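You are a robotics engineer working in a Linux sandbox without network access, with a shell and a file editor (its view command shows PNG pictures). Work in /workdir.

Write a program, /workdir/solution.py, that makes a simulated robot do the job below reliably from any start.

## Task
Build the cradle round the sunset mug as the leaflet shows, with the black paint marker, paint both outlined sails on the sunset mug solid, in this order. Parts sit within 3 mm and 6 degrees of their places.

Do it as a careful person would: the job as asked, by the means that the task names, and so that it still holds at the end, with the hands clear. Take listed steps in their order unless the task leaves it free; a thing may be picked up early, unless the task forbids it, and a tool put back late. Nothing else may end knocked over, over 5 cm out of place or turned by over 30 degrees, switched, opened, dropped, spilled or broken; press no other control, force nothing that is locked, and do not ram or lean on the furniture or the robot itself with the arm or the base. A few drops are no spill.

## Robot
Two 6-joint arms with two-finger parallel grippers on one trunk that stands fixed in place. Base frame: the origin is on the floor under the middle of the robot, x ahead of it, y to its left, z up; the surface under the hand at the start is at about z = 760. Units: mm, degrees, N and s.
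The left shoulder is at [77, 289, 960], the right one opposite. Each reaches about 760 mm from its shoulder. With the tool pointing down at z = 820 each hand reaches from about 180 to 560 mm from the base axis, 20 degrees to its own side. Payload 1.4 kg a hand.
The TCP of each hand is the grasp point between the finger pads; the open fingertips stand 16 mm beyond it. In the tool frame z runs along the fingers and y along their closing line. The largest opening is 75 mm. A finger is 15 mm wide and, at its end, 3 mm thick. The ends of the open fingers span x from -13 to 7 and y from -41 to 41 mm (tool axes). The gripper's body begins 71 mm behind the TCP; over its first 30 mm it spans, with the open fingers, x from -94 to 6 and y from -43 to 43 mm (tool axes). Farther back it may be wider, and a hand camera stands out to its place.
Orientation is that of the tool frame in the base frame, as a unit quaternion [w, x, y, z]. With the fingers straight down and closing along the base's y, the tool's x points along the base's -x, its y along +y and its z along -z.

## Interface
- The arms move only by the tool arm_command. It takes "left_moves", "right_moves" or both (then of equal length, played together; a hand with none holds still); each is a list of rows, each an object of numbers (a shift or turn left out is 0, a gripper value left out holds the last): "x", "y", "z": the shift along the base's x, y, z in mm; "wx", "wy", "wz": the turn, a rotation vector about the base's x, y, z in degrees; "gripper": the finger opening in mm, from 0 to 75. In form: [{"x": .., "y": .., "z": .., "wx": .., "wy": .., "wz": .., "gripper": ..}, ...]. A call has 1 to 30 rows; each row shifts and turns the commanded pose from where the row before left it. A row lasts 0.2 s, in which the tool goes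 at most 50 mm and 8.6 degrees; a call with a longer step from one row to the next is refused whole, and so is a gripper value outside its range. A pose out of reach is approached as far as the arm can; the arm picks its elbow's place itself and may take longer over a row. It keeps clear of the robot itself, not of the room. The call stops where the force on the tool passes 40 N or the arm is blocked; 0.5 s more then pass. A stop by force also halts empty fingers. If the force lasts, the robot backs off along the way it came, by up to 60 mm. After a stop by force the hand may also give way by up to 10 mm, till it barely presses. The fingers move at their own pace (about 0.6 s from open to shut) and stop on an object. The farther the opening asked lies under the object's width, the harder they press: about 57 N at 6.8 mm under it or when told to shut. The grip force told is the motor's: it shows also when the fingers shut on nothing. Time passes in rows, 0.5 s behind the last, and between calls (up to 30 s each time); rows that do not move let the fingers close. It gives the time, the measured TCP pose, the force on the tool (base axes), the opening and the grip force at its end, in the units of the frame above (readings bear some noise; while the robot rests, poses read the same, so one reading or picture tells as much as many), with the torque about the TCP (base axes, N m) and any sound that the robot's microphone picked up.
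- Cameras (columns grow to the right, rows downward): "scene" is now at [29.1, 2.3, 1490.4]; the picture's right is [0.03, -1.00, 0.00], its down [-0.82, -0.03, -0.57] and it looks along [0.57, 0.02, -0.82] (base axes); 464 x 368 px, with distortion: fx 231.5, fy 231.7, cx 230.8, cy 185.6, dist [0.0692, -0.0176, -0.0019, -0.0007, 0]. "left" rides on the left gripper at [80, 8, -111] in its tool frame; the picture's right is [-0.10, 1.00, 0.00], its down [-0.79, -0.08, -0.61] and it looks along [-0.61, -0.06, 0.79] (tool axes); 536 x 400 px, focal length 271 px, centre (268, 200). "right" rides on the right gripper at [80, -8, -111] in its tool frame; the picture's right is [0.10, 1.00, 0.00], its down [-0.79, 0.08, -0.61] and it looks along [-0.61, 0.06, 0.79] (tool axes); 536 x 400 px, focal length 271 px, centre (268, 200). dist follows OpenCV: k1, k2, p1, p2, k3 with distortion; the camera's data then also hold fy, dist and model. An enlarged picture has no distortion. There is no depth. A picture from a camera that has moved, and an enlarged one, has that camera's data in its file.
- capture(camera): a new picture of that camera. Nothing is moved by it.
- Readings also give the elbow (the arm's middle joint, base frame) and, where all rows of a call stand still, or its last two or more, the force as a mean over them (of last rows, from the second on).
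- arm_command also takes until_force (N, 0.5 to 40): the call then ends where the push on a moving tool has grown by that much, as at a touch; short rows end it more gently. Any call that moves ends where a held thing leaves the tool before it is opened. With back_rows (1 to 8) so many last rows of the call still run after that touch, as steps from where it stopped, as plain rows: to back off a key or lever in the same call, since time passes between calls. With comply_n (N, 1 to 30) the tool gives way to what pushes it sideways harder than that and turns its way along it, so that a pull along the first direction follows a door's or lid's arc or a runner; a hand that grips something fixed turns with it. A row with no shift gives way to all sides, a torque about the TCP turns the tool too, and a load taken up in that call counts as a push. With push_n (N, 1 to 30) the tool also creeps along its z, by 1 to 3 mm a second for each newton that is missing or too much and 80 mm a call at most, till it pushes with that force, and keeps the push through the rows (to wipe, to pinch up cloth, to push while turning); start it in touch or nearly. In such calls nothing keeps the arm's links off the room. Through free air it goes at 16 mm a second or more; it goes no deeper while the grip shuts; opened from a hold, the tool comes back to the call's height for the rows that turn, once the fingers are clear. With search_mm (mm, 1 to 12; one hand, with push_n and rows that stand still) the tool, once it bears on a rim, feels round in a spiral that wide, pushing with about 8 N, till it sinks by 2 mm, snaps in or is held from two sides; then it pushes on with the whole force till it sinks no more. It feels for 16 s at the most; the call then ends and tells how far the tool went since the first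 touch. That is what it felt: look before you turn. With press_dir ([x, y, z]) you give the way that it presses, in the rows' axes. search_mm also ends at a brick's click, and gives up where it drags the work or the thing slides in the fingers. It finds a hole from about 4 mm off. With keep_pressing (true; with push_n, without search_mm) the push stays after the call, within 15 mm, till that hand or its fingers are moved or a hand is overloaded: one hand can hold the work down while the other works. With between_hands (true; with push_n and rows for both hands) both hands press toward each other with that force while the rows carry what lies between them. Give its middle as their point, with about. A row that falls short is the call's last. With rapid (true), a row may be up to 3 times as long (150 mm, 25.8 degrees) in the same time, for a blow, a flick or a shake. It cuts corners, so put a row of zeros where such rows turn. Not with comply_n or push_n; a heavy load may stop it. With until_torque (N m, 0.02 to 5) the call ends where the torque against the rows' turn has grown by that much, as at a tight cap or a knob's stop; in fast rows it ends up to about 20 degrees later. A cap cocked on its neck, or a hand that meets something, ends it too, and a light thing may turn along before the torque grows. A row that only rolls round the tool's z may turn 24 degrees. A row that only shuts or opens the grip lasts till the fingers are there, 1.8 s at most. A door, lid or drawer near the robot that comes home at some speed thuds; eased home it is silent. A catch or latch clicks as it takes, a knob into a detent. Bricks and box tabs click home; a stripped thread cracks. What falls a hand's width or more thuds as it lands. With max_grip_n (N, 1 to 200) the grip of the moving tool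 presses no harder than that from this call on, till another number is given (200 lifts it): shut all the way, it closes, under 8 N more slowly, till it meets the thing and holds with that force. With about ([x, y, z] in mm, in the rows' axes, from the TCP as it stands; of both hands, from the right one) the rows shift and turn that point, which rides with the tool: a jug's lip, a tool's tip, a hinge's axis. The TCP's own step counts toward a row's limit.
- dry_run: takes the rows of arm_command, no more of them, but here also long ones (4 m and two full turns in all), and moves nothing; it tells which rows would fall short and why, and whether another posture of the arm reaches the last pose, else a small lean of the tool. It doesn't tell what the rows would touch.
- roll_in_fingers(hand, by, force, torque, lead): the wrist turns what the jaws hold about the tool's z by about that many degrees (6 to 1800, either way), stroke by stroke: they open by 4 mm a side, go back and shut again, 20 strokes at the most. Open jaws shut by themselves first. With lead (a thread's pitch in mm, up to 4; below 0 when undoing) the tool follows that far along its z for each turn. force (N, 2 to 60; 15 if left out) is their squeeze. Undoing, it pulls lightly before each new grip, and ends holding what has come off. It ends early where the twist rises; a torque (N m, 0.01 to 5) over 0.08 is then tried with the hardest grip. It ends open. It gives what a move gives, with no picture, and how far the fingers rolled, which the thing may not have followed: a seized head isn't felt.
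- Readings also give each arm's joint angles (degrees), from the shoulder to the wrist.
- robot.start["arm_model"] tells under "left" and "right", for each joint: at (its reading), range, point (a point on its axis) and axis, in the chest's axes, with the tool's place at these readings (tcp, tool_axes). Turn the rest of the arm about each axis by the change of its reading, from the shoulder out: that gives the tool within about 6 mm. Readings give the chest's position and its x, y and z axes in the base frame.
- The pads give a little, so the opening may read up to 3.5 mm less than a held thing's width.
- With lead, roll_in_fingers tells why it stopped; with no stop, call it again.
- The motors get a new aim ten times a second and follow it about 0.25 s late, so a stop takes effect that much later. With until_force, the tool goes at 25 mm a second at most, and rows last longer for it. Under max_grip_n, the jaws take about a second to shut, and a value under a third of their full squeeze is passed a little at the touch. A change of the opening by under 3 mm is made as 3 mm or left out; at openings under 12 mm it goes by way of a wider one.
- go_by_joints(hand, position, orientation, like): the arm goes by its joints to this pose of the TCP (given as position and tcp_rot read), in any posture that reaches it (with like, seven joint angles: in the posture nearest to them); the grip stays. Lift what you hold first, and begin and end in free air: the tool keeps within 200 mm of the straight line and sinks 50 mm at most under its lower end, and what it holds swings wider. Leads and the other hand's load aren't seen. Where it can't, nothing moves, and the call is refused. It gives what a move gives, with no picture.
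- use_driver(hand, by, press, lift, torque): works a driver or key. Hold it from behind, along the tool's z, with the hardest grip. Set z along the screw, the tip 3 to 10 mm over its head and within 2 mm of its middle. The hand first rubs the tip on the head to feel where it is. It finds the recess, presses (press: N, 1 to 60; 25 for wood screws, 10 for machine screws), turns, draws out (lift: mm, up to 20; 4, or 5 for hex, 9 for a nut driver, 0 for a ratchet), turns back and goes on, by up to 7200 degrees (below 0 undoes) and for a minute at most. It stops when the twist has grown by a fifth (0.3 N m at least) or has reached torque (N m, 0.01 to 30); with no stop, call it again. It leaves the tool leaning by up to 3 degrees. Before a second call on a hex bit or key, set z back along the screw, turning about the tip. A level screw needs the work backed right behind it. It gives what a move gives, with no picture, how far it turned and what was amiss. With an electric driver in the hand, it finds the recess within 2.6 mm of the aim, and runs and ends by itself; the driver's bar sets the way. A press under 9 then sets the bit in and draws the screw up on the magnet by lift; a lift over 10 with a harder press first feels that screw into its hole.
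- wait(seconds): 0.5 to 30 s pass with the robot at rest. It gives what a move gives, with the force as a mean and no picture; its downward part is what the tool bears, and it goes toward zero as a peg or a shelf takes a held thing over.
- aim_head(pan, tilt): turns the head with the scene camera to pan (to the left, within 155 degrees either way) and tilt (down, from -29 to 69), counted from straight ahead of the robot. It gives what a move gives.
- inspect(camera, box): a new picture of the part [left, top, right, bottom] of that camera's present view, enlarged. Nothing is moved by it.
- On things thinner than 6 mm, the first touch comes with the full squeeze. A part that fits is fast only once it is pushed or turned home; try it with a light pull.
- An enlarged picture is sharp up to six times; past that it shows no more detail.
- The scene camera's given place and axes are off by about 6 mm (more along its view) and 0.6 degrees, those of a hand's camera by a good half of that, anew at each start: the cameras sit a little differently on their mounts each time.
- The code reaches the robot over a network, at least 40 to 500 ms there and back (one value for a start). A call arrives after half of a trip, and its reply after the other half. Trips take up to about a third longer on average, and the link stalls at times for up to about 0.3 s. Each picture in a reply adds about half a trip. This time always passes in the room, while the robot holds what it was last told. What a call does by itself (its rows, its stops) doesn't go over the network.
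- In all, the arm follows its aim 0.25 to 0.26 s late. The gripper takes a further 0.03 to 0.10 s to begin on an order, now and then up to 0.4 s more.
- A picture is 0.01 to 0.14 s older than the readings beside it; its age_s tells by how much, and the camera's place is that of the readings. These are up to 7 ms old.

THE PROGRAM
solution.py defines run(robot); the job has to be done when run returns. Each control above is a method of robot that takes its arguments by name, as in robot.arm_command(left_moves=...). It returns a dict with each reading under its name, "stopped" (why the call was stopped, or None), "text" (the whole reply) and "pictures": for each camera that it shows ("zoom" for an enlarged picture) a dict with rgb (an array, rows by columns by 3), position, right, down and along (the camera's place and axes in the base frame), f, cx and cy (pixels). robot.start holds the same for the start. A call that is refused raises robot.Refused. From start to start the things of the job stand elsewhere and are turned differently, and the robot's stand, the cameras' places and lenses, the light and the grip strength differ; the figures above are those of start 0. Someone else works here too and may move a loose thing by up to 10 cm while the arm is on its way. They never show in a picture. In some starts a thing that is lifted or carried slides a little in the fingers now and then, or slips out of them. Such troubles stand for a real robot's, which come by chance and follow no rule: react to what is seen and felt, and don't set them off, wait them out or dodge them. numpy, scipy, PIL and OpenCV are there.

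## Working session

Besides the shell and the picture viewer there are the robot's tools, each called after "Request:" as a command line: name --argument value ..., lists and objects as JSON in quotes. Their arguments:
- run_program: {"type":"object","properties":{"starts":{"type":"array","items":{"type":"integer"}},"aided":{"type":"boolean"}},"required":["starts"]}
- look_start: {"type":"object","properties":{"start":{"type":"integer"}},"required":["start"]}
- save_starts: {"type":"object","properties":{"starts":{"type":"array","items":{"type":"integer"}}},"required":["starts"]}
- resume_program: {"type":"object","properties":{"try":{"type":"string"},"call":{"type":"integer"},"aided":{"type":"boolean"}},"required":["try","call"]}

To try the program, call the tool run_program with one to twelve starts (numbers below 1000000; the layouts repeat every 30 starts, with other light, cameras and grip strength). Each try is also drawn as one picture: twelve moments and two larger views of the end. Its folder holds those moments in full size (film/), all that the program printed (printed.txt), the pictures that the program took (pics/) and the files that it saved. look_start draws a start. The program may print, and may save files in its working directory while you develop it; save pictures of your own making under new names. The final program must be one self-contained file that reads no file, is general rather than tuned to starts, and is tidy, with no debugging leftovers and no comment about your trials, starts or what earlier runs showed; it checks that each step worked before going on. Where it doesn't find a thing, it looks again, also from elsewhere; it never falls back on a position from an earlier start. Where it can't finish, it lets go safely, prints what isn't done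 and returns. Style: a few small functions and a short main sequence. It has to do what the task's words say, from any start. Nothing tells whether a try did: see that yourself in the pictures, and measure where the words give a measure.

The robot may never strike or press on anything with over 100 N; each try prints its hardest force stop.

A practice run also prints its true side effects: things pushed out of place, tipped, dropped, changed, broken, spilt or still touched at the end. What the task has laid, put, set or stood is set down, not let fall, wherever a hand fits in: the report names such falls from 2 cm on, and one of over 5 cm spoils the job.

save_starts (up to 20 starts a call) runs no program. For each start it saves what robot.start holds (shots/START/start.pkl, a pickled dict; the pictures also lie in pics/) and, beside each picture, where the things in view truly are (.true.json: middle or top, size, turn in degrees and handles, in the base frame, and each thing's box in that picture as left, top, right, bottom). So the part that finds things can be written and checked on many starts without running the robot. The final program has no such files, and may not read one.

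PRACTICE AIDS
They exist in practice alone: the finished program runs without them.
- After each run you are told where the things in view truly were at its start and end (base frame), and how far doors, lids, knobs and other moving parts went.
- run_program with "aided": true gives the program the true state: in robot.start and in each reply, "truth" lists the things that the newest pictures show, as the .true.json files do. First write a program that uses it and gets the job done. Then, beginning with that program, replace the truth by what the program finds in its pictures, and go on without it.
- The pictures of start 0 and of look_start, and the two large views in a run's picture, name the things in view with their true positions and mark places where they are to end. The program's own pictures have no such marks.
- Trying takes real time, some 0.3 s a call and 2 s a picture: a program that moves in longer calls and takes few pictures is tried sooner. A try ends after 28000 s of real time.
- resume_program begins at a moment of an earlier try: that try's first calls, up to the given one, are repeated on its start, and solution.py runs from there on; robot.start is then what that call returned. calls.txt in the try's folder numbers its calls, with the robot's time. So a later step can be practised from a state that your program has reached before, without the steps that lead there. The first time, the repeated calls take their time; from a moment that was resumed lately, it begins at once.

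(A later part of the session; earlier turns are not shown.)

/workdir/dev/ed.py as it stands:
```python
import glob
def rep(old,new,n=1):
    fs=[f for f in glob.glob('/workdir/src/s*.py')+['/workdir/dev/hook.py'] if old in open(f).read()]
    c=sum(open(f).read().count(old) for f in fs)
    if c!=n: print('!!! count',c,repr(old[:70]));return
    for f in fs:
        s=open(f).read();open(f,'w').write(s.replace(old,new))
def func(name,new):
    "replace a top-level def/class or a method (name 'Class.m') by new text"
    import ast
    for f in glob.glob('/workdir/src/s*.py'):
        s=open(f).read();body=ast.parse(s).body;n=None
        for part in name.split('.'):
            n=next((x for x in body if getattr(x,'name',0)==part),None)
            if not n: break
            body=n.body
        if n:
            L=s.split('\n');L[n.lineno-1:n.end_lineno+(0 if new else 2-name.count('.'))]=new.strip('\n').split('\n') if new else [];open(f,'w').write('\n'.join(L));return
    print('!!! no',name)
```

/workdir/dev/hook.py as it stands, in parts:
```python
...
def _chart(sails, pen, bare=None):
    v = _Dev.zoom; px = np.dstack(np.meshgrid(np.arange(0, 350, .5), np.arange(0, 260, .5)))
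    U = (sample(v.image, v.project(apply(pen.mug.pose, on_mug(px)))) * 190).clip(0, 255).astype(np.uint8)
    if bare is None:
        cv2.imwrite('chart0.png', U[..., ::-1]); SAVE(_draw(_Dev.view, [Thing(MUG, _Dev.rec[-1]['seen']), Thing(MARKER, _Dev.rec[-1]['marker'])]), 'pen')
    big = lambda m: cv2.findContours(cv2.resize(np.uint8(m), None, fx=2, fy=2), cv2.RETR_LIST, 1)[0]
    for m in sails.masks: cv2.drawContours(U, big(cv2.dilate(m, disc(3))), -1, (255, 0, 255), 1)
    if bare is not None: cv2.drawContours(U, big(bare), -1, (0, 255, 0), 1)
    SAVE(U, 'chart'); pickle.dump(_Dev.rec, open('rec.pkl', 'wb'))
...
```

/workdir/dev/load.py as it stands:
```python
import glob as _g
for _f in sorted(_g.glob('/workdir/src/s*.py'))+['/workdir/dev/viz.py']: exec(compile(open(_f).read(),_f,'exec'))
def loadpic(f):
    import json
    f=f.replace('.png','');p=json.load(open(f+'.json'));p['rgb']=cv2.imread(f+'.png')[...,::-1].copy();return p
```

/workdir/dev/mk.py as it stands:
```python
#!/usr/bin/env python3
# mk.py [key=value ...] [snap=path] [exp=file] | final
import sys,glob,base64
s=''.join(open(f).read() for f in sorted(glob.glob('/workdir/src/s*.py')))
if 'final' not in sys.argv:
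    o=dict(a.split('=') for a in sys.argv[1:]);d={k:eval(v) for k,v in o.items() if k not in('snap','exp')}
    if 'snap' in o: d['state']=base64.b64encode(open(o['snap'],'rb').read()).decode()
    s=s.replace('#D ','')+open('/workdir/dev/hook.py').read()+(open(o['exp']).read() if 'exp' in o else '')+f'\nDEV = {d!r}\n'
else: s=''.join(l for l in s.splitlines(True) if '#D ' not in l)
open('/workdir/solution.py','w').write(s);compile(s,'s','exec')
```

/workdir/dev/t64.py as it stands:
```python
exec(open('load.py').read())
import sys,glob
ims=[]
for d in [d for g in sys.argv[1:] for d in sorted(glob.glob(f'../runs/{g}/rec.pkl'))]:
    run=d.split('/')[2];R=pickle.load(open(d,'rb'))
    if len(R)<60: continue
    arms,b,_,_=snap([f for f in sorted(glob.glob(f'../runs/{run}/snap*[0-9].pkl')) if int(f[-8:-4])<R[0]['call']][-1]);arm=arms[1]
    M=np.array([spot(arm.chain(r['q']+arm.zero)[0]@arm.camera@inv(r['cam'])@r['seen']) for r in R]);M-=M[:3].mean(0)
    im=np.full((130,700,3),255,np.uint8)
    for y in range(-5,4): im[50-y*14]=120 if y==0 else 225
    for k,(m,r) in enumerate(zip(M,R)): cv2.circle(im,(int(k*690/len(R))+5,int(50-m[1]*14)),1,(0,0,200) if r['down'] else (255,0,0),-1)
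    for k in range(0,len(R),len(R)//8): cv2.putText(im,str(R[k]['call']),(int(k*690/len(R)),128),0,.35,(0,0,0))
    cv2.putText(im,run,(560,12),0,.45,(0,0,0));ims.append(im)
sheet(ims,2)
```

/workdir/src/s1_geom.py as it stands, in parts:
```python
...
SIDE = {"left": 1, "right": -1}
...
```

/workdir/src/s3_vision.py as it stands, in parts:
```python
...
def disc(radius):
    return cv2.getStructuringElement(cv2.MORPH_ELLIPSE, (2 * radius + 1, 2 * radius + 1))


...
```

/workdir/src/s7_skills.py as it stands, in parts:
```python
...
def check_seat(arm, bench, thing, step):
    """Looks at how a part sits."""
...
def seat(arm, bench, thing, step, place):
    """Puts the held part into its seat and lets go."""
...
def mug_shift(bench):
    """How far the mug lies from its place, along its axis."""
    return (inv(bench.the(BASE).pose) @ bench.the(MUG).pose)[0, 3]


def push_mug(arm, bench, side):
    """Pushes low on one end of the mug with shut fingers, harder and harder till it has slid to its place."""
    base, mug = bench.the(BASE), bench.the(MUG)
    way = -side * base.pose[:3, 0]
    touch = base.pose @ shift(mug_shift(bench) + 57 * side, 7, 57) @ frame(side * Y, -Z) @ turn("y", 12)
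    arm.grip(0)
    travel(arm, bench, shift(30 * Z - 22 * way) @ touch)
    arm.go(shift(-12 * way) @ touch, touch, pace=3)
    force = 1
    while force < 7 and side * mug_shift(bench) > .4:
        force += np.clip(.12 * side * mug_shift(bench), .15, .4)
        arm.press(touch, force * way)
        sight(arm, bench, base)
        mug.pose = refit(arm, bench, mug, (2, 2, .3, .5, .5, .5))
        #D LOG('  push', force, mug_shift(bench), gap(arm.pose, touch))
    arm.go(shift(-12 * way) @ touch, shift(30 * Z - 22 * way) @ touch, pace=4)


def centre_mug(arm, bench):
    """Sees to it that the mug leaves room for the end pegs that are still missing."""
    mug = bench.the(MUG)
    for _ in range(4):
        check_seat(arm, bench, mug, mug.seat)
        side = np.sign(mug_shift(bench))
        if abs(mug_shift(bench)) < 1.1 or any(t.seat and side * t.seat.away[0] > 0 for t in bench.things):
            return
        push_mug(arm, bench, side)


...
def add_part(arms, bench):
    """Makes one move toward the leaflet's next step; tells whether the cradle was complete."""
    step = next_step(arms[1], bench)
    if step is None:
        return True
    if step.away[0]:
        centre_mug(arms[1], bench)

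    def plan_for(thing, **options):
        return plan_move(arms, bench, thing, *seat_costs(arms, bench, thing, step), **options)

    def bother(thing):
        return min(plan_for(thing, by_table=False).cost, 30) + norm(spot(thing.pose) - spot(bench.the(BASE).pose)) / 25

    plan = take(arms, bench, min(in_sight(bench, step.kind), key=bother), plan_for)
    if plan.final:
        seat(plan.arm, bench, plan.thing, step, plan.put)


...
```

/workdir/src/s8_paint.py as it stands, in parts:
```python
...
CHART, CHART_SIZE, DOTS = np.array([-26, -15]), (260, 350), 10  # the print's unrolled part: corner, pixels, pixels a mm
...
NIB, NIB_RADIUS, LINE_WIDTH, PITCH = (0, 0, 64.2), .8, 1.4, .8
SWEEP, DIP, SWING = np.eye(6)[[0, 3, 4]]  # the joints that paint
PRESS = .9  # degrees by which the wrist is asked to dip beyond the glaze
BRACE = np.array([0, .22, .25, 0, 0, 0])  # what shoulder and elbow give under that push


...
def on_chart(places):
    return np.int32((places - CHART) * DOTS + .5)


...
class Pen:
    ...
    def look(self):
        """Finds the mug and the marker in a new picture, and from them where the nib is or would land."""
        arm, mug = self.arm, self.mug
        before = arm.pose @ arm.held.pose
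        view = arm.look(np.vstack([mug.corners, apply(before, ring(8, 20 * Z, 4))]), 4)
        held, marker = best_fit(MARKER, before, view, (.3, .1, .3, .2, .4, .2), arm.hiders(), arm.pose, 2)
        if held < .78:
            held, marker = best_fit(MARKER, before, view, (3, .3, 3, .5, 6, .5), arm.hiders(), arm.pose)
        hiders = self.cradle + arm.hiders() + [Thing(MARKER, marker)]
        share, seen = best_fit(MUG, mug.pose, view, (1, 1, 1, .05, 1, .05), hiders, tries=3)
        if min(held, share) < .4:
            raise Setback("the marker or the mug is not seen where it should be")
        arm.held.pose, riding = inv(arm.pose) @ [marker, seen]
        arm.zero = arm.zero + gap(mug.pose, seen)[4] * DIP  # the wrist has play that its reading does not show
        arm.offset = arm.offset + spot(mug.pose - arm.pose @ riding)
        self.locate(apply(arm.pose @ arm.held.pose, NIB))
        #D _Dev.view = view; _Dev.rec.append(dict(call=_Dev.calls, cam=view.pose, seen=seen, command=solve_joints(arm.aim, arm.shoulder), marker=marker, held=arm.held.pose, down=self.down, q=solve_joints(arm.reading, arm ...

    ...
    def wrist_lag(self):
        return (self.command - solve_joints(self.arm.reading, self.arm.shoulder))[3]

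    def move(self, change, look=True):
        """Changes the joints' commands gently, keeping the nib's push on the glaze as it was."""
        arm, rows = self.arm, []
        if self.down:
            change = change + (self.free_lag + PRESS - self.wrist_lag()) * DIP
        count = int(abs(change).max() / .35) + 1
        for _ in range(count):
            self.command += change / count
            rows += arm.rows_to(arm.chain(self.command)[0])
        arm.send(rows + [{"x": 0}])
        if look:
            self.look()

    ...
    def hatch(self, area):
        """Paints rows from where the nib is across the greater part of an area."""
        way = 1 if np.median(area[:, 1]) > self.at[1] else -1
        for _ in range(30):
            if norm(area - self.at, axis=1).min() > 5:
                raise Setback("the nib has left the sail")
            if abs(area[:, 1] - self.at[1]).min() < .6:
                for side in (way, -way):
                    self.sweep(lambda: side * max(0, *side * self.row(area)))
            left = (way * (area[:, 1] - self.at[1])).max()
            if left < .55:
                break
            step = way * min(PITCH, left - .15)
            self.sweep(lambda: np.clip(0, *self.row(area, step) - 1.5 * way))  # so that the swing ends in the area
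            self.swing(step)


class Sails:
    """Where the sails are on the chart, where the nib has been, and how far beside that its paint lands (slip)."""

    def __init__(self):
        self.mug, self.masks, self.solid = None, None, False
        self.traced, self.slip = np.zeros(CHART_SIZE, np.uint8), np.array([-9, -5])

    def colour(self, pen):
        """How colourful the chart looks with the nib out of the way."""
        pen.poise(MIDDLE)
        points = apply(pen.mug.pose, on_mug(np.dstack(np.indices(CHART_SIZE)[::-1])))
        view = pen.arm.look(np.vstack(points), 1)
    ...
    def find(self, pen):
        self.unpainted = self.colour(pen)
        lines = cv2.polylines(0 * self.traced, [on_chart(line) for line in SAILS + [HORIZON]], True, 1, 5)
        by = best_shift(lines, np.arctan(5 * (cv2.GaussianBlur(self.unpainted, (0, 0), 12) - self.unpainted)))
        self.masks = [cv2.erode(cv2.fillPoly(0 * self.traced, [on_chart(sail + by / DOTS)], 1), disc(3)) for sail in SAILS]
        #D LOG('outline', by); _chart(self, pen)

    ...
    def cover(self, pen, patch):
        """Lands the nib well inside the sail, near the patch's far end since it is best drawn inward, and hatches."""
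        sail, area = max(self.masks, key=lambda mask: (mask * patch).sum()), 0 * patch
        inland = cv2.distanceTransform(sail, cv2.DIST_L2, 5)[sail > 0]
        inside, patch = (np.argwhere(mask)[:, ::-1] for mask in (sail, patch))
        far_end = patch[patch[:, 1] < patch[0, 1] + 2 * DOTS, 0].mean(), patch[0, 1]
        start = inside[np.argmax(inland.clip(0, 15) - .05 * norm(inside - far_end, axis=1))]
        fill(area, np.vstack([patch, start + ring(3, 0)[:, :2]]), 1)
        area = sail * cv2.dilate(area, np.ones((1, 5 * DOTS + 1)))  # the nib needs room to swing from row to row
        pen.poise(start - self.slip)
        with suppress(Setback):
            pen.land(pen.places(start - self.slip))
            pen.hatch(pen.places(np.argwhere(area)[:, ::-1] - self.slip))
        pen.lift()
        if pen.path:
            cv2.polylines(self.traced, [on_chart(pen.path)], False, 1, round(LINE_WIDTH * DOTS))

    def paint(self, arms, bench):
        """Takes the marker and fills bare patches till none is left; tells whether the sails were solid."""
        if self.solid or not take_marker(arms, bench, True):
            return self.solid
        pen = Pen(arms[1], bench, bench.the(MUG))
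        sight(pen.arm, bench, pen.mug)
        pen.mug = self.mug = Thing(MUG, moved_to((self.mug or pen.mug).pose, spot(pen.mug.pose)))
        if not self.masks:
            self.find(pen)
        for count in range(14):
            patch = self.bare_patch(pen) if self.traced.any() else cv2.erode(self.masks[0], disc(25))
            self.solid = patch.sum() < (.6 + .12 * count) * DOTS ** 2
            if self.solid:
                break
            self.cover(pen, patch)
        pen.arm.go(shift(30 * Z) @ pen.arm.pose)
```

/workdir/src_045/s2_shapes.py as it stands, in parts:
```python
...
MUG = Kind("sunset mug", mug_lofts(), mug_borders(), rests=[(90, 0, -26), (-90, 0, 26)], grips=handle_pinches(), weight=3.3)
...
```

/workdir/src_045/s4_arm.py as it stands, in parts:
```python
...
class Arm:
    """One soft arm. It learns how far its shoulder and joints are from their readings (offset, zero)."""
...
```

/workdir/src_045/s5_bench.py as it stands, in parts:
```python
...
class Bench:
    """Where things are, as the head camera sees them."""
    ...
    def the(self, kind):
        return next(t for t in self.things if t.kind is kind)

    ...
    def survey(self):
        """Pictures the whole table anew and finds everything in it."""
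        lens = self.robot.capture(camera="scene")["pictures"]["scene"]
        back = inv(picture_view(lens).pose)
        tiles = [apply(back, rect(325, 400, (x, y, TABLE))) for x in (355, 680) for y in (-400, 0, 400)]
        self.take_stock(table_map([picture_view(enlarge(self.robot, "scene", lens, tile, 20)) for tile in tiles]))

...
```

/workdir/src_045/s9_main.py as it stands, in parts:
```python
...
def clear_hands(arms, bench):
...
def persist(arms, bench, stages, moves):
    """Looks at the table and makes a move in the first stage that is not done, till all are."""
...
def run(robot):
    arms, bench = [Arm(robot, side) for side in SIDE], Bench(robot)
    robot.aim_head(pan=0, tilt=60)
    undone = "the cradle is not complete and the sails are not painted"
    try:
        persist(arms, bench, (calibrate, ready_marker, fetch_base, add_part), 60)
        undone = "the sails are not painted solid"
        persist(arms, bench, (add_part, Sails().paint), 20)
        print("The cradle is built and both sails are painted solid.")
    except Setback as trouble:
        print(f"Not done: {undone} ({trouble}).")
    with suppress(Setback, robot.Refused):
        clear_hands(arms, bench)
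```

View /workdir/pics/m.png

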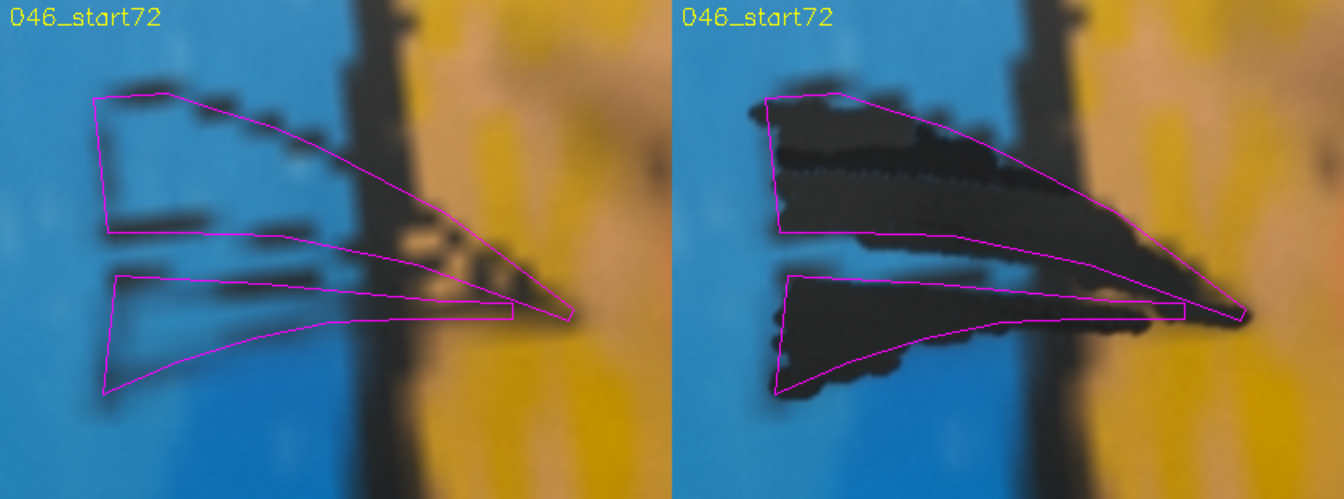

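```bash
cd /workdir/dev; cp -r ../src ../src_046; cat > e.py <<'E'
from ed import *
rep("PRESS = .9  # degrees by which the wrist is asked to dip beyond the glaze\n",
    "PRESS = .9  # degrees by which the wrist is asked to dip beyond the glaze\nEASE = -.3  # the same while the nib is pushed outward, when it would dig in\n")
rep("change = change + (self.free_lag + PRESS - self.wrist_lag()) * DIP",
    "change = change + (self.free_lag + (EASE if change @ SWING > 0 else PRESS) - self.wrist_lag()) * DIP")
rep("[on_chart(sail + by / DOTS)], 1), disc(3))","[on_chart(sail + by / DOTS)], 1), disc(1))")
rep("big(cv2.dilate(m, disc(3)))","big(cv2.dilate(m, disc(1)))")
rep("if left < .55:","if left < .65:")
rep("min(PITCH, left - .15)","min(PITCH, left - .3)")
rep("inland.clip(0, 15)","inland.clip(0, 11)")
rep("  # the wrist has play that its reading does not show","")
rep("self.mug, self.masks, self.solid = None, None, False","self.mug, self.masks, self.solid, self.speck = None, None, False, .6")
rep("""        for count in range(14):""","""        for _ in range(14):""")
rep("""(.6 + .12 * count) * DOTS ** 2
            if self.solid:
                break
""","""self.speck * DOTS ** 2
            if self.solid:
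                break
            self.speck += .12
""")
rep("cv2.erode(self.masks[0], disc(25))","cv2.erode(self.masks[0], disc(27))")
rep('''    """Where the sails are on the chart, where the nib has been, and how far beside that its paint lands (slip)."""''',
'''    """Where the sails are on the chart, where the nib has been, and how far beside that its paint lands (slip).

    A bare patch under speck square mm is not worth another landing."""''')
rep('''def push_mug(arm, bench, side):
    """Pushes low on one end''','''def push_mug(arm, bench, side, height):
    """Pushes on one end''')
rep("57 * side, 7, 57)","57 * side, 7, height)")
func('centre_mug','''
def centre_mug(arms, bench):
    """Slides the mug midway between the end pegs' holes: pushed low, or over a peg that is in the way at its foot."""
    arm, mug = arms[1], bench.the(MUG)
    for _ in range(4):
        check_seat(arm, bench, mug, mug.seat)
        side = np.sign(mug_shift(bench))
        pegged = any(t.seat and side * t.seat.away[0] > 0 for t in bench.things)
        if abs(mug_shift(bench)) < (1.8 if pegged else 1.1) or pegged and side > 0:
            break
        push_mug(arm, bench, side, 99 if pegged else 57)
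    return True
''')
rep("centre_mug(arms[1], bench)","centre_mug(arms, bench)")
rep("(add_part, Sails().paint)","(add_part, centre_mug, Sails().paint)")
E
PYTHONPATH=. python e.py; cat x_paint.py; ls ../runs/046_start93/snap*[0-9].pkl | tail -3; tail -5 ../runs/046_start93/log.txt; ls ../runs/045_start62/snap*[0-9].pkl | tail -3
```

```text
def experiment(robot):
    global take_marker
    arms, bench = [Arm(robot, side) for side in SIDE], Bench(robot)
    sails = Sails(); t0 = take_marker
    if arms[1].held:
        take_marker = lambda *a: True
        try: sails.paint(arms, bench)
        except Setback: pass
        take_marker = t0
    persist(arms, bench, (add_part, sails.paint), 15)
../runs/046_start93/snap0627.pkl
../runs/046_start93/snap0634.pkl
../runs/046_start93/snap2184.pkl
2170 3230s poise [0. 0.1 0.2 -0.2 -0.2 -0.2] fr [0.4 0.6 0.2 0.3 0.3 0.4] drift [-0.5 -0.1 0.8 -0. -0.2 0.2]
2173 3231s bare [0.03, 0.059] slip [-13 -5]
2176 3238s refit marker 0.92 129 [0.7 0.7 -0.7 -0.9 0.2 -0.8]
2178 3245s refit marker 0.93 132 [0.1 -0.2 -0.3 0.3 -0.3 0. ]
2191 3262s survey lost: [] base [399.4 -285.9 87.9]
../runs/045_start62/snap0676.pkl
../runs/045_start62/snap0683.pkl
../runs/045_start62/snap1597.pkl
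```

```bash
cd /workdir/dev; cat > x_centre.py <<'E'
def experiment(robot):
    arms, bench = [Arm(robot, side) for side in SIDE], Bench(robot)
    persist(arms, bench, (add_part, centre_mug), 5)
    clear_hands(arms, bench); bench.survey()
E
python mk.py snap=../runs/046_start93/snap2184.pkl exp=x_centre.py setbacks=5
```

```text
(no output)
```

Request:
resume_program --try "046_start93" --call 2184

```text
start 93: the program ran to its end; ended at 3323 s after 37 calls; force stops 0; side effects: none; picture: runs/047_start93/film.png
truly, at the start (base frame, mm): vee block middle [419.0, 188.0, 792.0], turned -90.0 degrees; vee block middle [471.0, 188.0, 792.0], turned -90.0 degrees; stop peg middle [445.0, 110.0, 802.0], turned -90.0 degrees; stop peg middle [445.0, 66.0, 802.0], turned -90.0 degrees; stop peg middle [445.0, 22.0, 802.0], turned -90.0 degrees; hand rest middle [518.0, 319.0, 796.0], turned 158.0 degrees; cork pad middle [385.0, 376.0, 771.0], turned 96.0 degrees; sunset mug middle [590.0, -65.0, 792.0], turned -83.0 degrees; black paint marker middle [420.0, -164.0, 766.0], turned 157.0 degrees; small ware board middle [445.0, 170.0, 770.0], turned -90.0 degrees; wheel head middle [615.0, 250.0, 816.0], turned to 0.2 degrees (shut 0.0, open 360.0); banding wheel middle [615.0, 250.0, 780.0], turned -90.0 degrees; cradle base middle [575.0, -255.0, 771.0], turned -90.0 degrees
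truly, at the end (base frame, mm): vee block middle [387.0, -247.0, 795.0], turned 178.0 degrees; vee block middle [385.0, -307.0, 795.0], turned -2.0 degrees; stop peg middle [383.0, -335.0, 805.0], turned -55.0 degrees; stop peg middle [387.0, -222.0, 805.0], turned 171.0 degrees; hand rest middle [455.0, -293.0, 806.0], turned -3.0 degrees; cork pad middle [455.0, -292.0, 842.0], turned -2.0 degrees; sunset mug middle [364.0, -278.0, 844.0], turned -2.0 degrees; black paint marker middle [330.0, -509.0, 766.0], turned -30.0 degrees; test tile middle [480.0, -590.0, 763.0], turned -82.0 degrees; sponge middle [460.0, -750.0, 776.0]; cap of the black marker middle [515.0, -469.0, 766.0], turned -52.0 degrees; cradle base middle [392.0, -278.0, 771.0], turned -2.0 degrees; hair dryer middle [553.0, 505.0, 789.0], turned -152.0 degrees
truly, parts that move: wheel head turns from 0 (shut) to 360 (open) degrees: 0.2 at the start, 0.2 to 0.2 on the way, 0.2 at the end; hair dryer switch slides from 0 (shut) to 16 (open) mm: -0 at the start, -0 to -0 on the way, -0 at the end
clock 3321.5 calls 2221
```

```bash
cd /workdir/dev; grep -E "sits|push|SETB" ../runs/047_start93/log.txt | cut -c1-120; python mk.py setbacks=12 until=4800
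```

```text
2195 3273s sits [0.1 -2.9 1.4 -0.2 0.4 -0.1]
2203 3293s push 1.35 -2.80 [-1. -1.4 -0.6 0.7 0.1 0.1]
2206 3295s push 1.68 0.29 [-0.1 2. -0.2 0.5 -0.3 0.1]
2212 3311s sits [0. -1.3 1.5 0. 0.3 -0.1]
```

Request:
run_program --starts '[87,75,77,84,85,103,92,123]'

```text
start 87: the program ran to its end; ended at 1912 s after 1320 calls; force stops 0; side effects: none; picture: runs/048_start87/film.png
truly, at the start (base frame, mm): vee block middle [412.0, 147.0, 792.0], turned -95.0 degrees; vee block middle [464.0, 143.0, 792.0], turned -95.0 degrees; stop peg middle [431.0, 67.0, 802.0], turned -95.0 degrees; stop peg middle [428.0, 23.0, 802.0], turned -95.0 degrees; stop peg middle [424.0, -20.0, 802.0], turned -95.0 degrees; hand rest middle [493.0, 238.0, 803.0], turned -167.0 degrees; cork pad middle [400.0, 327.0, 772.0], turned 22.0 degrees; sunset mug middle [590.0, -115.0, 792.0], turned -83.0 degrees; black paint marker middle [457.0, -146.0, 766.0], turned 160.0 degrees; hair dryer middle [553.0, 455.0, 789.0], turned -152.0 degrees; small ware board middle [436.0, 127.0, 770.0], turned -95.0 degrees; hair dryer switch middle [598.0, 446.0, 805.0], slid to -0.0 (shut 0.0, open 16.0); cradle base middle [575.0, -305.0, 771.0], turned -90.0 degrees
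truly, at the end (base frame, mm): vee block middle [409.0, -258.0, 795.0], turned -179.0 degrees; vee block middle [410.0, -318.0, 795.0], turned 1.0 degrees; stop peg middle [410.0, -345.0, 805.0], turned 20.0 degrees; stop peg middle [407.0, -231.0, 805.0], turned 57.0 degrees; stop peg middle [353.0, -321.0, 805.0], turned -13.0 degrees; hand rest middle [479.0, -298.0, 806.0], turned 1.0 degrees; cork pad middle [479.0, -298.0, 842.0], turned -179.0 degrees; sunset mug middle [388.0, -289.0, 844.0], turned 1.0 degrees; black paint marker middle [335.0, -502.0, 766.0], turned 151.0 degrees; test tile middle [480.0, -640.0, 763.0], turned -82.0 degrees; hair dryer middle [553.0, 455.0, 789.0], turned -152.0 degrees; sponge middle [460.0, -800.0, 776.0]; cradle base middle [416.0, -288.0, 771.0], turned 1.0 degrees; cap of the black marker middle [568.0, -445.0, 766.0], turned -48.0 degrees
truly, parts that move: hair dryer switch slides from 0 (shut) to 16 (open) mm: -0 at the start, -0 to -0 on the way, -0 at the end; wheel head turns from 0 (shut) to 360 (open) degrees: -0 at the start, -0 to -0 on the way, -0 at the end; nib of the black marker slides from 0 (shut) to 3 (open) mm: -0 at the start, -0 to 0.5 on the way, -0 at the end
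Trying again: the right arm stopped in row 5 (right hand): the held thing left the tool; the commanded pose is now the measured one
The cradle is built and both sails are painted solid.
clock 1912.0 calls 1320

start 75: the program ran to its end; ended at 2002 s after 1343 calls; force stops 0; side effects: none; picture: runs/048_start75/film.png
truly, at the start (base frame, mm): vee block middle [427.0, 196.0, 792.0], turned -88.0 degrees; vee block middle [479.0, 197.0, 792.0], turned -88.0 degrees; stop peg middle [455.0, 118.0, 802.0], turned -88.0 degrees; stop peg middle [456.0, 74.0, 802.0], turned -88.0 degrees; stop peg middle [457.0, 30.0, 802.0], turned -88.0 degrees; hand rest middle [450.0, 273.0, 803.0], turned -88.0 degrees; cork pad middle [407.0, 78.0, 781.0], turned -178.0 degrees; sunset mug middle [590.0, -65.0, 792.0], turned -83.0 degrees; black paint marker middle [470.0, -145.0, 766.0], turned 136.0 degrees; hair dryer middle [553.0, 505.0, 789.0], turned -152.0 degrees; cradle base middle [575.0, -255.0, 771.0], turned -90.0 degrees; hair dryer switch middle [598.0, 496.0, 805.0], slid to -0.0 (shut 0.0, open 16.0); small ware board middle [453.0, 178.0, 770.0], turned -88.0 degrees; cap of the black marker middle [450.0, -464.0, 766.0], turned -73.0 degrees; wheel head middle [615.0, 250.0, 816.0], turned to -0.0 degrees (shut 0.0, open 360.0)
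truly, at the end (base frame, mm): vee block middle [407.0, -275.0, 795.0], turned 177.0 degrees; vee block middle [404.0, -335.0, 795.0], turned -3.0 degrees; stop peg middle [403.0, -363.0, 805.0], turned -176.0 degrees; stop peg middle [408.0, -249.0, 805.0], turned 158.0 degrees; stop peg middle [347.0, -334.0, 805.0], turned -116.0 degrees; hand rest middle [476.0, -321.0, 806.0], turned 177.0 degrees; cork pad middle [475.0, -321.0, 842.0], turned 177.0 degrees; sunset mug middle [384.0, -306.0, 844.0], turned -3.0 degrees; black paint marker middle [325.0, -537.0, 766.0], turned 151.0 degrees; cap of the black marker middle [450.0, -464.0, 766.0], turned -73.0 degrees; test tile middle [480.0, -590.0, 763.0], turned -82.0 degrees; sponge middle [460.0, -750.0, 776.0]; cradle base middle [413.0, -306.0, 771.0], turned -3.0 degrees; hair dryer middle [553.0, 505.0, 789.0], turned -152.0 degrees; hair dryer switch middle [598.0, 496.0, 805.0], slid to -0.0 (shut 0.0, open 16.0)
truly, parts that move: hair dryer switch slides from 0 (shut) to 16 (open) mm: -0 at the start, -0 to -0 on the way, -0 at the end; wheel head turns from 0 (shut) to 360 (open) degrees: -0 at the start, -0 to -0 on the way, -0 at the end; nib of the black marker slides from 0 (shut) to 3 (open) mm: -0 at the start, -0 to -0 on the way, -0 at the end
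The cradle is built and both sails are painted solid.
clock 2001.9 calls 1343

start 77: the program ran to its end; ended at 2055 s after 1438 calls; force stops 0; side effects: none; picture: runs/048_start77/film.png
truly, at the start (base frame, mm): vee block middle [430.0, 137.0, 792.0], turned -90.0 degrees; vee block middle [482.0, 137.0, 792.0], turned -90.0 degrees; stop peg middle [456.0, 59.0, 802.0], turned -90.0 degrees; stop peg middle [456.0, 15.0, 802.0], turned -90.0 degrees; stop peg middle [456.0, -29.0, 802.0], turned -90.0 degrees; hand rest middle [436.0, 217.0, 803.0], turned -66.0 degrees; cork pad middle [382.0, 325.0, 771.0], turned -71.0 degrees; sunset mug middle [590.0, -115.0, 792.0], turned -83.0 degrees; black paint marker middle [427.0, -193.0, 766.0], turned 151.0 degrees; small ware board middle [456.0, 119.0, 770.0], turned -90.0 degrees; wheel head middle [615.0, 200.0, 816.0], turned to -0.0 degrees (shut 0.0, open 360.0); banding wheel middle [615.0, 200.0, 780.0], turned -90.0 degrees; cradle base middle [575.0, -305.0, 771.0], turned -90.0 degrees
truly, at the end (base frame, mm): vee block middle [399.0, -275.0, 795.0], turned 177.0 degrees; vee block middle [396.0, -335.0, 795.0], turned -3.0 degrees; stop peg middle [395.0, -363.0, 805.0], turned -32.0 degrees; stop peg middle [400.0, -249.0, 805.0], turned 66.0 degrees; stop peg middle [339.0, -334.0, 805.0], turned -123.0 degrees; hand rest middle [467.0, -321.0, 806.0], turned -3.0 degrees; cork pad middle [466.0, -321.0, 842.0], turned -3.0 degrees; sunset mug middle [376.0, -305.0, 844.0], turned -3.0 degrees; black paint marker middle [346.0, -513.0, 766.0], turned 150.0 degrees; cap of the black marker middle [493.0, -505.0, 766.0], turned -57.0 degrees; test tile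 middle [480.0, -640.0, 763.0], turned -82.0 degrees; cradle base middle [404.0, -307.0, 771.0], turned -3.0 degrees; hair dryer middle [553.0, 455.0, 789.0], turned -152.0 degrees; sponge middle [460.0, -800.0, 776.0]
truly, parts that move: wheel head turns from 0 (shut) to 360 (open) degrees: -0 at the start, -0 to -0 on the way, -0 at the end; nib of the black marker slides from 0 (shut) to 3 (open) mm: -0 at the start, -0 to -0 on the way, -0 at the end; hair dryer switch slides from 0 (shut) to 16 (open) mm: -0 at the start, -0 to -0 on the way, -0 at the end
Trying again: the left arm stopped in row 26 (left hand): the held thing left the tool; the commanded pose is now the measured one
The cradle is built and both sails are painted solid.
clock 2054.7 calls 1438

start 84: the program ran to its end; ended at 1803 s after 1276 calls; force stops 0; side effects: none; picture: runs/048_start84/film.png
truly, at the start (base frame, mm): vee block middle [412.0, 132.0, 792.0], turned -86.0 degrees; vee block middle [464.0, 136.0, 792.0], turned -86.0 degrees; stop peg middle [444.0, 56.0, 802.0], turned -86.0 degrees; stop peg middle [446.0, 12.0, 802.0], turned -86.0 degrees; stop peg middle [449.0, -32.0, 802.0], turned -86.0 degrees; hand rest middle [392.0, 340.0, 793.0], turned -152.0 degrees; cork pad middle [460.0, 235.0, 781.0], turned 67.0 degrees; sunset mug middle [590.0, -115.0, 792.0], turned -83.0 degrees; black paint marker middle [392.0, -154.0, 766.0], turned 157.0 degrees; small ware board middle [439.0, 116.0, 770.0], turned -86.0 degrees; wheel head middle [615.0, 200.0, 816.0], turned to -0.0 degrees (shut 0.0, open 360.0); banding wheel middle [615.0, 200.0, 780.0], turned -90.0 degrees; cradle base middle [575.0, -305.0, 771.0], turned -90.0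 degrees; cap of the black marker middle [491.0, -458.0, 766.0], turned -51.0 degrees
truly, at the end (base frame, mm): vee block middle [410.0, -258.0, 795.0], turned -179.0 degrees; vee block middle [411.0, -318.0, 795.0], turned 1.0 degrees; stop peg middle [411.0, -345.0, 805.0], turned -111.0 degrees; stop peg middle [408.0, -232.0, 805.0], turned 63.0 degrees; stop peg middle [354.0, -321.0, 805.0], turned -122.0 degrees; hand rest middle [480.0, -299.0, 806.0], turned 1.0 degrees; cork pad middle [480.0, -299.0, 842.0], turned 1.0 degrees; sunset mug middle [389.0, -288.0, 844.0], turned 1.0 degrees; black paint marker middle [337.0, -485.0, 766.0], turned 150.0 degrees; test tile middle [480.0, -640.0, 763.0], turned -82.0 degrees; cap of the black marker middle [491.0, -458.0, 766.0], turned -51.0 degrees; hair dryer middle [553.0, 455.0, 789.0], turned -152.0 degrees; sponge middle [460.0, -800.0, 776.0]; cradle base middle [417.0, -289.0, 771.0], turned 1.0 degrees
truly, parts that move: wheel head turns from 0 (shut) to 360 (open) degrees: -0 at the start, -0 to -0 on the way, -0 at the end; hair dryer switch slides from 0 (shut) to 16 (open) mm: -0 at the start, -0 to -0 on the way, -0 at the end; nib of the black marker slides from 0 (shut) to 3 (open) mm: -0 at the start, -0 to 0.1 on the way, -0 at the end
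The cradle is built and both sails are painted solid.
clock 1802.6 calls 1276

start 85: the program ran to its end; ended at 2415 s after 1501 calls; force stops 0; side effects: none; picture: runs/048_start85/film.png
truly, at the start (base frame, mm): vee block middle [410.0, 34.0, 792.0], turned -87.0 degrees; vee block middle [462.0, 37.0, 792.0], turned -87.0 degrees; stop peg middle [439.0, -42.0, 802.0], turned -87.0 degrees; stop peg middle [442.0, -86.0, 802.0], turned -87.0 degrees; stop peg middle [444.0, -130.0, 802.0], turned -87.0 degrees; hand rest middle [432.0, 113.0, 803.0], turned -87.0 degrees; cork pad middle [396.0, 249.0, 771.0], turned -166.0 degrees; sunset mug middle [590.0, -215.0, 792.0], turned -83.0 degrees; black paint marker middle [452.0, -281.0, 766.0], turned 141.0 degrees; hair dryer middle [553.0, 355.0, 789.0], turned -152.0 degrees; small ware board middle [437.0, 18.0, 770.0], turned -87.0 degrees; hair dryer switch middle [598.0, 346.0, 805.0], slid to -0.0 (shut 0.0, open 16.0); cradle base middle [575.0, -405.0, 771.0], turned -90.0 degrees
truly, at the end (base frame, mm): vee block middle [389.0, -276.0, 795.0], turned 179.0 degrees; vee block middle [388.0, -336.0, 795.0], turned -1.0 degrees; stop peg middle [388.0, -364.0, 805.0], turned -105.0 degrees; stop peg middle [388.0, -251.0, 805.0], turned 63.0 degrees; stop peg middle [331.0, -338.0, 805.0], turned -64.0 degrees; hand rest middle [458.0, -320.0, 806.0], turned 0.0 degrees; cork pad middle [458.0, -319.0, 842.0], turned 0.0 degrees; sunset mug middle [367.0, -308.0, 844.0], turned -1.0 degrees; black paint marker middle [338.0, -514.0, 766.0], turned 150.0 degrees; cap of the black marker middle [460.0, -600.0, 766.0], turned -67.0 degrees; cradle base middle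 [395.0, -307.0, 771.0], turned 0.0 degrees; test tile middle [480.0, -740.0, 763.0], turned -82.0 degrees; hair dryer middle [553.0, 355.0, 789.0], turned -152.0 degrees
truly, parts that move: hair dryer switch slides from 0 (shut) to 16 (open) mm: -0 at the start, -0 to -0 on the way, -0 at the end; wheel head turns from 0 (shut) to 360 (open) degrees: -0 at the start, -0 to -0 on the way, -0 at the end; nib of the black marker slides from 0 (shut) to 3 (open) mm: -0 at the start, -0 to 0.5 on the way, -0 at the end
Trying again: the fingers missed the vee block
The cradle is built and both sails are painted solid.
clock 2415.1 calls 1501

start 103: the program ran to its end; ended at 2028 s after 1432 calls; force stops 0; side effects: none; picture: runs/048_start103/film.png
truly, at the start (base frame, mm): vee block middle [417.0, 148.0, 792.0], turned -88.0 degrees; vee block middle [468.0, 150.0, 792.0], turned -88.0 degrees; stop peg middle [445.0, 71.0, 802.0], turned -88.0 degrees; stop peg middle [447.0, 27.0, 802.0], turned -88.0 degrees; stop peg middle [449.0, -17.0, 802.0], turned -88.0 degrees; hand rest middle [440.0, 226.0, 803.0], turned -88.0 degrees; cork pad middle [391.0, 298.0, 781.0], turned 4.0 degrees; sunset mug middle [590.0, -115.0, 792.0], turned -83.0 degrees; black paint marker middle [446.0, -178.0, 766.0], turned 156.0 degrees; hair dryer middle [553.0, 455.0, 789.0], turned -152.0 degrees; hair dryer switch middle [598.0, 446.0, 805.0], slid to -0.0 (shut 0.0, open 16.0); small ware board middle [443.0, 131.0, 770.0], turned -88.0 degrees
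truly, at the end (base frame, mm): vee block middle [404.0, -278.0, 795.0], turned 179.0 degrees; vee block middle [402.0, -338.0, 795.0], turned -1.0 degrees; stop peg middle [401.0, -365.0, 805.0], turned -105.0 degrees; stop peg middle [404.0, -251.0, 805.0], turned 71.0 degrees; stop peg middle [345.0, -338.0, 805.0], turned -129.0 degrees; hand rest middle [472.0, -322.0, 806.0], turned -2.0 degrees; cork pad middle [472.0, -322.0, 842.0], turned -3.0 degrees; sunset mug middle [382.0, -308.0, 844.0], turned -2.0 degrees; black paint marker middle [349.0, -518.0, 766.0], turned -29.0 degrees; test tile middle [480.0, -640.0, 763.0], turned -82.0 degrees; cradle base middle [410.0, -308.0, 771.0], turned -1.0 degrees; cap of the black marker middle [537.0, -484.0, 766.0], turned -52.0 degrees; sponge middle [460.0, -800.0, 776.0]; hair dryer middle [553.0, 455.0, 789.0], turned -152.0 degrees
truly, parts that move: hair dryer switch slides from 0 (shut) to 16 (open) mm: -0 at the start, -0 to -0 on the way, -0 at the end; wheel head turns from 0 (shut) to 360 (open) degrees: -0 at the start, -0 to -0 on the way, -0 at the end; nib of the black marker slides from 0 (shut) to 3 (open) mm: -0 at the start, -0 to 0.8 on the way, -0 at the end
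The cradle is built and both sails are painted solid.
clock 2027.8 calls 1432

start 92: the program ran to its end; ended at 2547 s after 1249 calls; force stops 0; side effects: none; picture: runs/048_start92/film.png
truly, at the start (base frame, mm): vee block middle [468.0, 191.0, 792.0], turned -92.0 degrees; vee block middle [520.0, 189.0, 792.0], turned -92.0 degrees; stop peg middle [492.0, 112.0, 802.0], turned -92.0 degrees; stop peg middle [490.0, 68.0, 802.0], turned -92.0 degrees; stop peg middle [489.0, 24.0, 802.0], turned -92.0 degrees; hand rest middle [496.0, 267.0, 803.0], turned -92.0 degrees; cork pad middle [568.0, 87.0, 773.0], turned -28.0 degrees; sunset mug middle [640.0, -65.0, 792.0], turned -83.0 degrees; black paint marker middle [504.0, -156.0, 766.0], turned 165.0 degrees; hair dryer middle [603.0, 505.0, 789.0], turned -152.0 degrees; cradle base middle [625.0, -255.0, 771.0], turned -90.0 degrees; small ware board middle [493.0, 172.0, 770.0], turned -92.0 degrees
truly, at the end (base frame, mm): vee block middle [399.0, -272.0, 795.0], turned 176.0 degrees; vee block middle [395.0, -331.0, 795.0], turned -4.0 degrees; stop peg middle [392.0, -359.0, 805.0], turned 32.0 degrees; stop peg middle [401.0, -245.0, 805.0], turned -145.0 degrees; stop peg middle [338.0, -329.0, 805.0], turned -122.0 degrees; hand rest middle [466.0, -319.0, 806.0], turned -4.0 degrees; cork pad middle [465.0, -318.0, 842.0], turned -4.0 degrees; sunset mug middle [376.0, -301.0, 844.0], turned -4.0 degrees; black paint marker middle [336.0, -527.0, 766.0], turned 150.0 degrees; test tile middle [530.0, -590.0, 763.0], turned -82.0 degrees; cradle base middle [404.0, -303.0, 771.0], turned -4.0 degrees; sponge middle [510.0, -750.0, 776.0]; hair dryer middle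 [603.0, 505.0, 789.0], turned -152.0 degrees
truly, parts that move: wheel head turns from 0 (shut) to 360 (open) degrees: -0 at the start, -0 to -0 on the way, -0 at the end; nib of the black marker slides from 0 (shut) to 3 (open) mm: -0 at the start, -0 to -0 on the way, -0 at the end; hair dryer switch slides from 0 (shut) to 16 (open) mm: -0 at the start, -0 to -0 on the way, -0 at the end
The cradle is built and both sails are painted solid.
clock 2546.8 calls 1249

start 123: the program ran to its end; ended at 2294 s after 1573 calls; force stops 0; side effects: none; picture: runs/048_start123/film.png
truly, at the start (base frame, mm): vee block middle [419.0, 188.0, 792.0], turned -90.0 degrees; vee block middle [471.0, 188.0, 792.0], turned -90.0 degrees; stop peg middle [445.0, 110.0, 802.0], turned -90.0 degrees; stop peg middle [445.0, 66.0, 802.0], turned -90.0 degrees; stop peg middle [445.0, 22.0, 802.0], turned -90.0 degrees; hand rest middle [518.0, 319.0, 796.0], turned 158.0 degrees; cork pad middle [385.0, 376.0, 771.0], turned 96.0 degrees; sunset mug middle [590.0, -65.0, 792.0], turned -83.0 degrees; black paint marker middle [420.0, -164.0, 766.0], turned 157.0 degrees; small ware board middle [445.0, 170.0, 770.0], turned -90.0 degrees; wheel head middle [615.0, 250.0, 816.0], turned to 0.2 degrees (shut 0.0, open 360.0); banding wheel middle [615.0, 250.0, 780.0], turned -90.0 degrees; hair dryer switch middle [598.0, 496.0, 805.0], slid to -0.0 (shut 0.0, open 16.0); cradle base middle [575.0, -255.0, 771.0], turned -90.0 degrees; hair dryer middle [553.0, 505.0, 789.0], turned -152.0 degrees
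truly, at the end (base frame, mm): vee block middle [387.0, -280.0, 795.0], turned 178.0 degrees; vee block middle [385.0, -340.0, 795.0], turned -2.0 degrees; stop peg middle [384.0, -367.0, 805.0], turned -24.0 degrees; stop peg middle [387.0, -254.0, 805.0], turned -166.0 degrees; stop peg middle [328.0, -340.0, 805.0], turned -150.0 degrees; hand rest middle [456.0, -325.0, 806.0], turned -2.0 degrees; cork pad middle [456.0, -325.0, 842.0], turned 178.0 degrees; sunset mug middle [365.0, -310.0, 844.0], turned -2.0 degrees; black paint marker middle [326.0, -520.0, 766.0], turned -30.0 degrees; test tile middle [480.0, -590.0, 763.0], turned -82.0 degrees; sponge middle [460.0, -750.0, 776.0]; cradle base middle [393.0, -311.0, 771.0], turned -2.0 degrees; cap of the black marker middle [515.0, -469.0, 766.0], turned -52.0 degrees; hair dryer middle [553.0, 505.0, 789.0], turned -152.0 degrees
truly, parts that move: wheel head turns from 0 (shut) to 360 (open) degrees: 0.2 at the start, 0.1 to 0.2 on the way, 0.1 at the end; hair dryer switch slides from 0 (shut) to 16 (open) mm: -0 at the start, -0 to -0 on the way, -0 at the end; nib of the black marker slides from 0 (shut) to 3 (open) mm: -0 at the start, -0 to -0 on the way, -0 at the end
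Trying again: the cork pad is not seen where it should be
The cradle is built and both sails are painted solid.
clock 2293.9 calls 1573
```

```bash
cd /workdir/dev; cp -r ../src ../src_048; python t64.py '048*'; cp ../pics/m.png ../pics/creep.png; python t67.py '048*'; for d in ../runs/048*; do echo "$(basename $d) passes $(grep -c ' bare' $d/log.txt) $(grep sits $d/log.txt | tail -2 | cut -d' ' -f4-6 | tr '\n' ' ') $(grep SETBACK $d/log.txt | cut -c1-60 | tr '\n' ';')"; done
```

```text
048_start103 area 115 cover [0.94 0.98] spill mm2 >0,.5,1,1.5,2 [44.5 12.5  0.4  0.   0. ] max 1.2
048_start123 area 115 cover [0.95 0.97] spill mm2 >0,.5,1,1.5,2 [33.4  5.2  0.   0.   0. ] max 1.0
048_start75 area 115 cover [0.96 0.97] spill mm2 >0,.5,1,1.5,2 [40.8  9.3  0.   0.   0. ] max 1.0
048_start77 area 115 cover [0.98 0.94] spill mm2 >0,.5,1,1.5,2 [36.1  7.   0.2  0.   0. ] max 1.2
048_start84 area 115 cover [0.97 0.97] spill mm2 >0,.5,1,1.5,2 [33.3  4.9  0.1  0.   0. ] max 1.2
048_start85 area 115 cover [0.95 0.98] spill mm2 >0,.5,1,1.5,2 [40.2 10.   1.   0.1  0. ] max 1.6
048_start87 area 115 cover [0.97 0.97] spill mm2 >0,.5,1,1.5,2 [38.6  9.   0.   0.   0. ] max 1.0
048_start92 area 115 cover [0.96 0.96] spill mm2 >0,.5,1,1.5,2 [39.1 11.3  1.   0.   0. ] max 1.6
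048_start103 passes 5 [-0.7 1.6 1.1 [-0.1 -0.7 1.5  
048_start123 passes 7 [0.5 0.4 0.9 [-0.3 0.3 0.7  559 1273s SETBACK the cork pad is not seen where it should b;
048_start75 passes 4 [-0.5 -0.2 0.9 [-0.5 -0.5 1.  
048_start77 passes 5 [0.1 0.4 1.1 [0. -0.2 1.1  472 1038s SETBACK the left arm stopped in row 26 (left hand);
048_start84 passes 5 [-0. 1. 1. [-0.3 0.3 1.5  
048_start85 passes 7 [-0.1 0.6 1. [-0.1 -0.5 1.1  159 384s SETBACK the fingers missed the vee block;
048_start87 passes 6 [-0.5 1.8 1.4 [-0.1 0.4 1.3  105 235s SETBACK the right arm stopped in row 5 (right hand);
048_start92 passes 3 [0.3 -0.3 1.2 [-0.4 -0.7 1.4  
```

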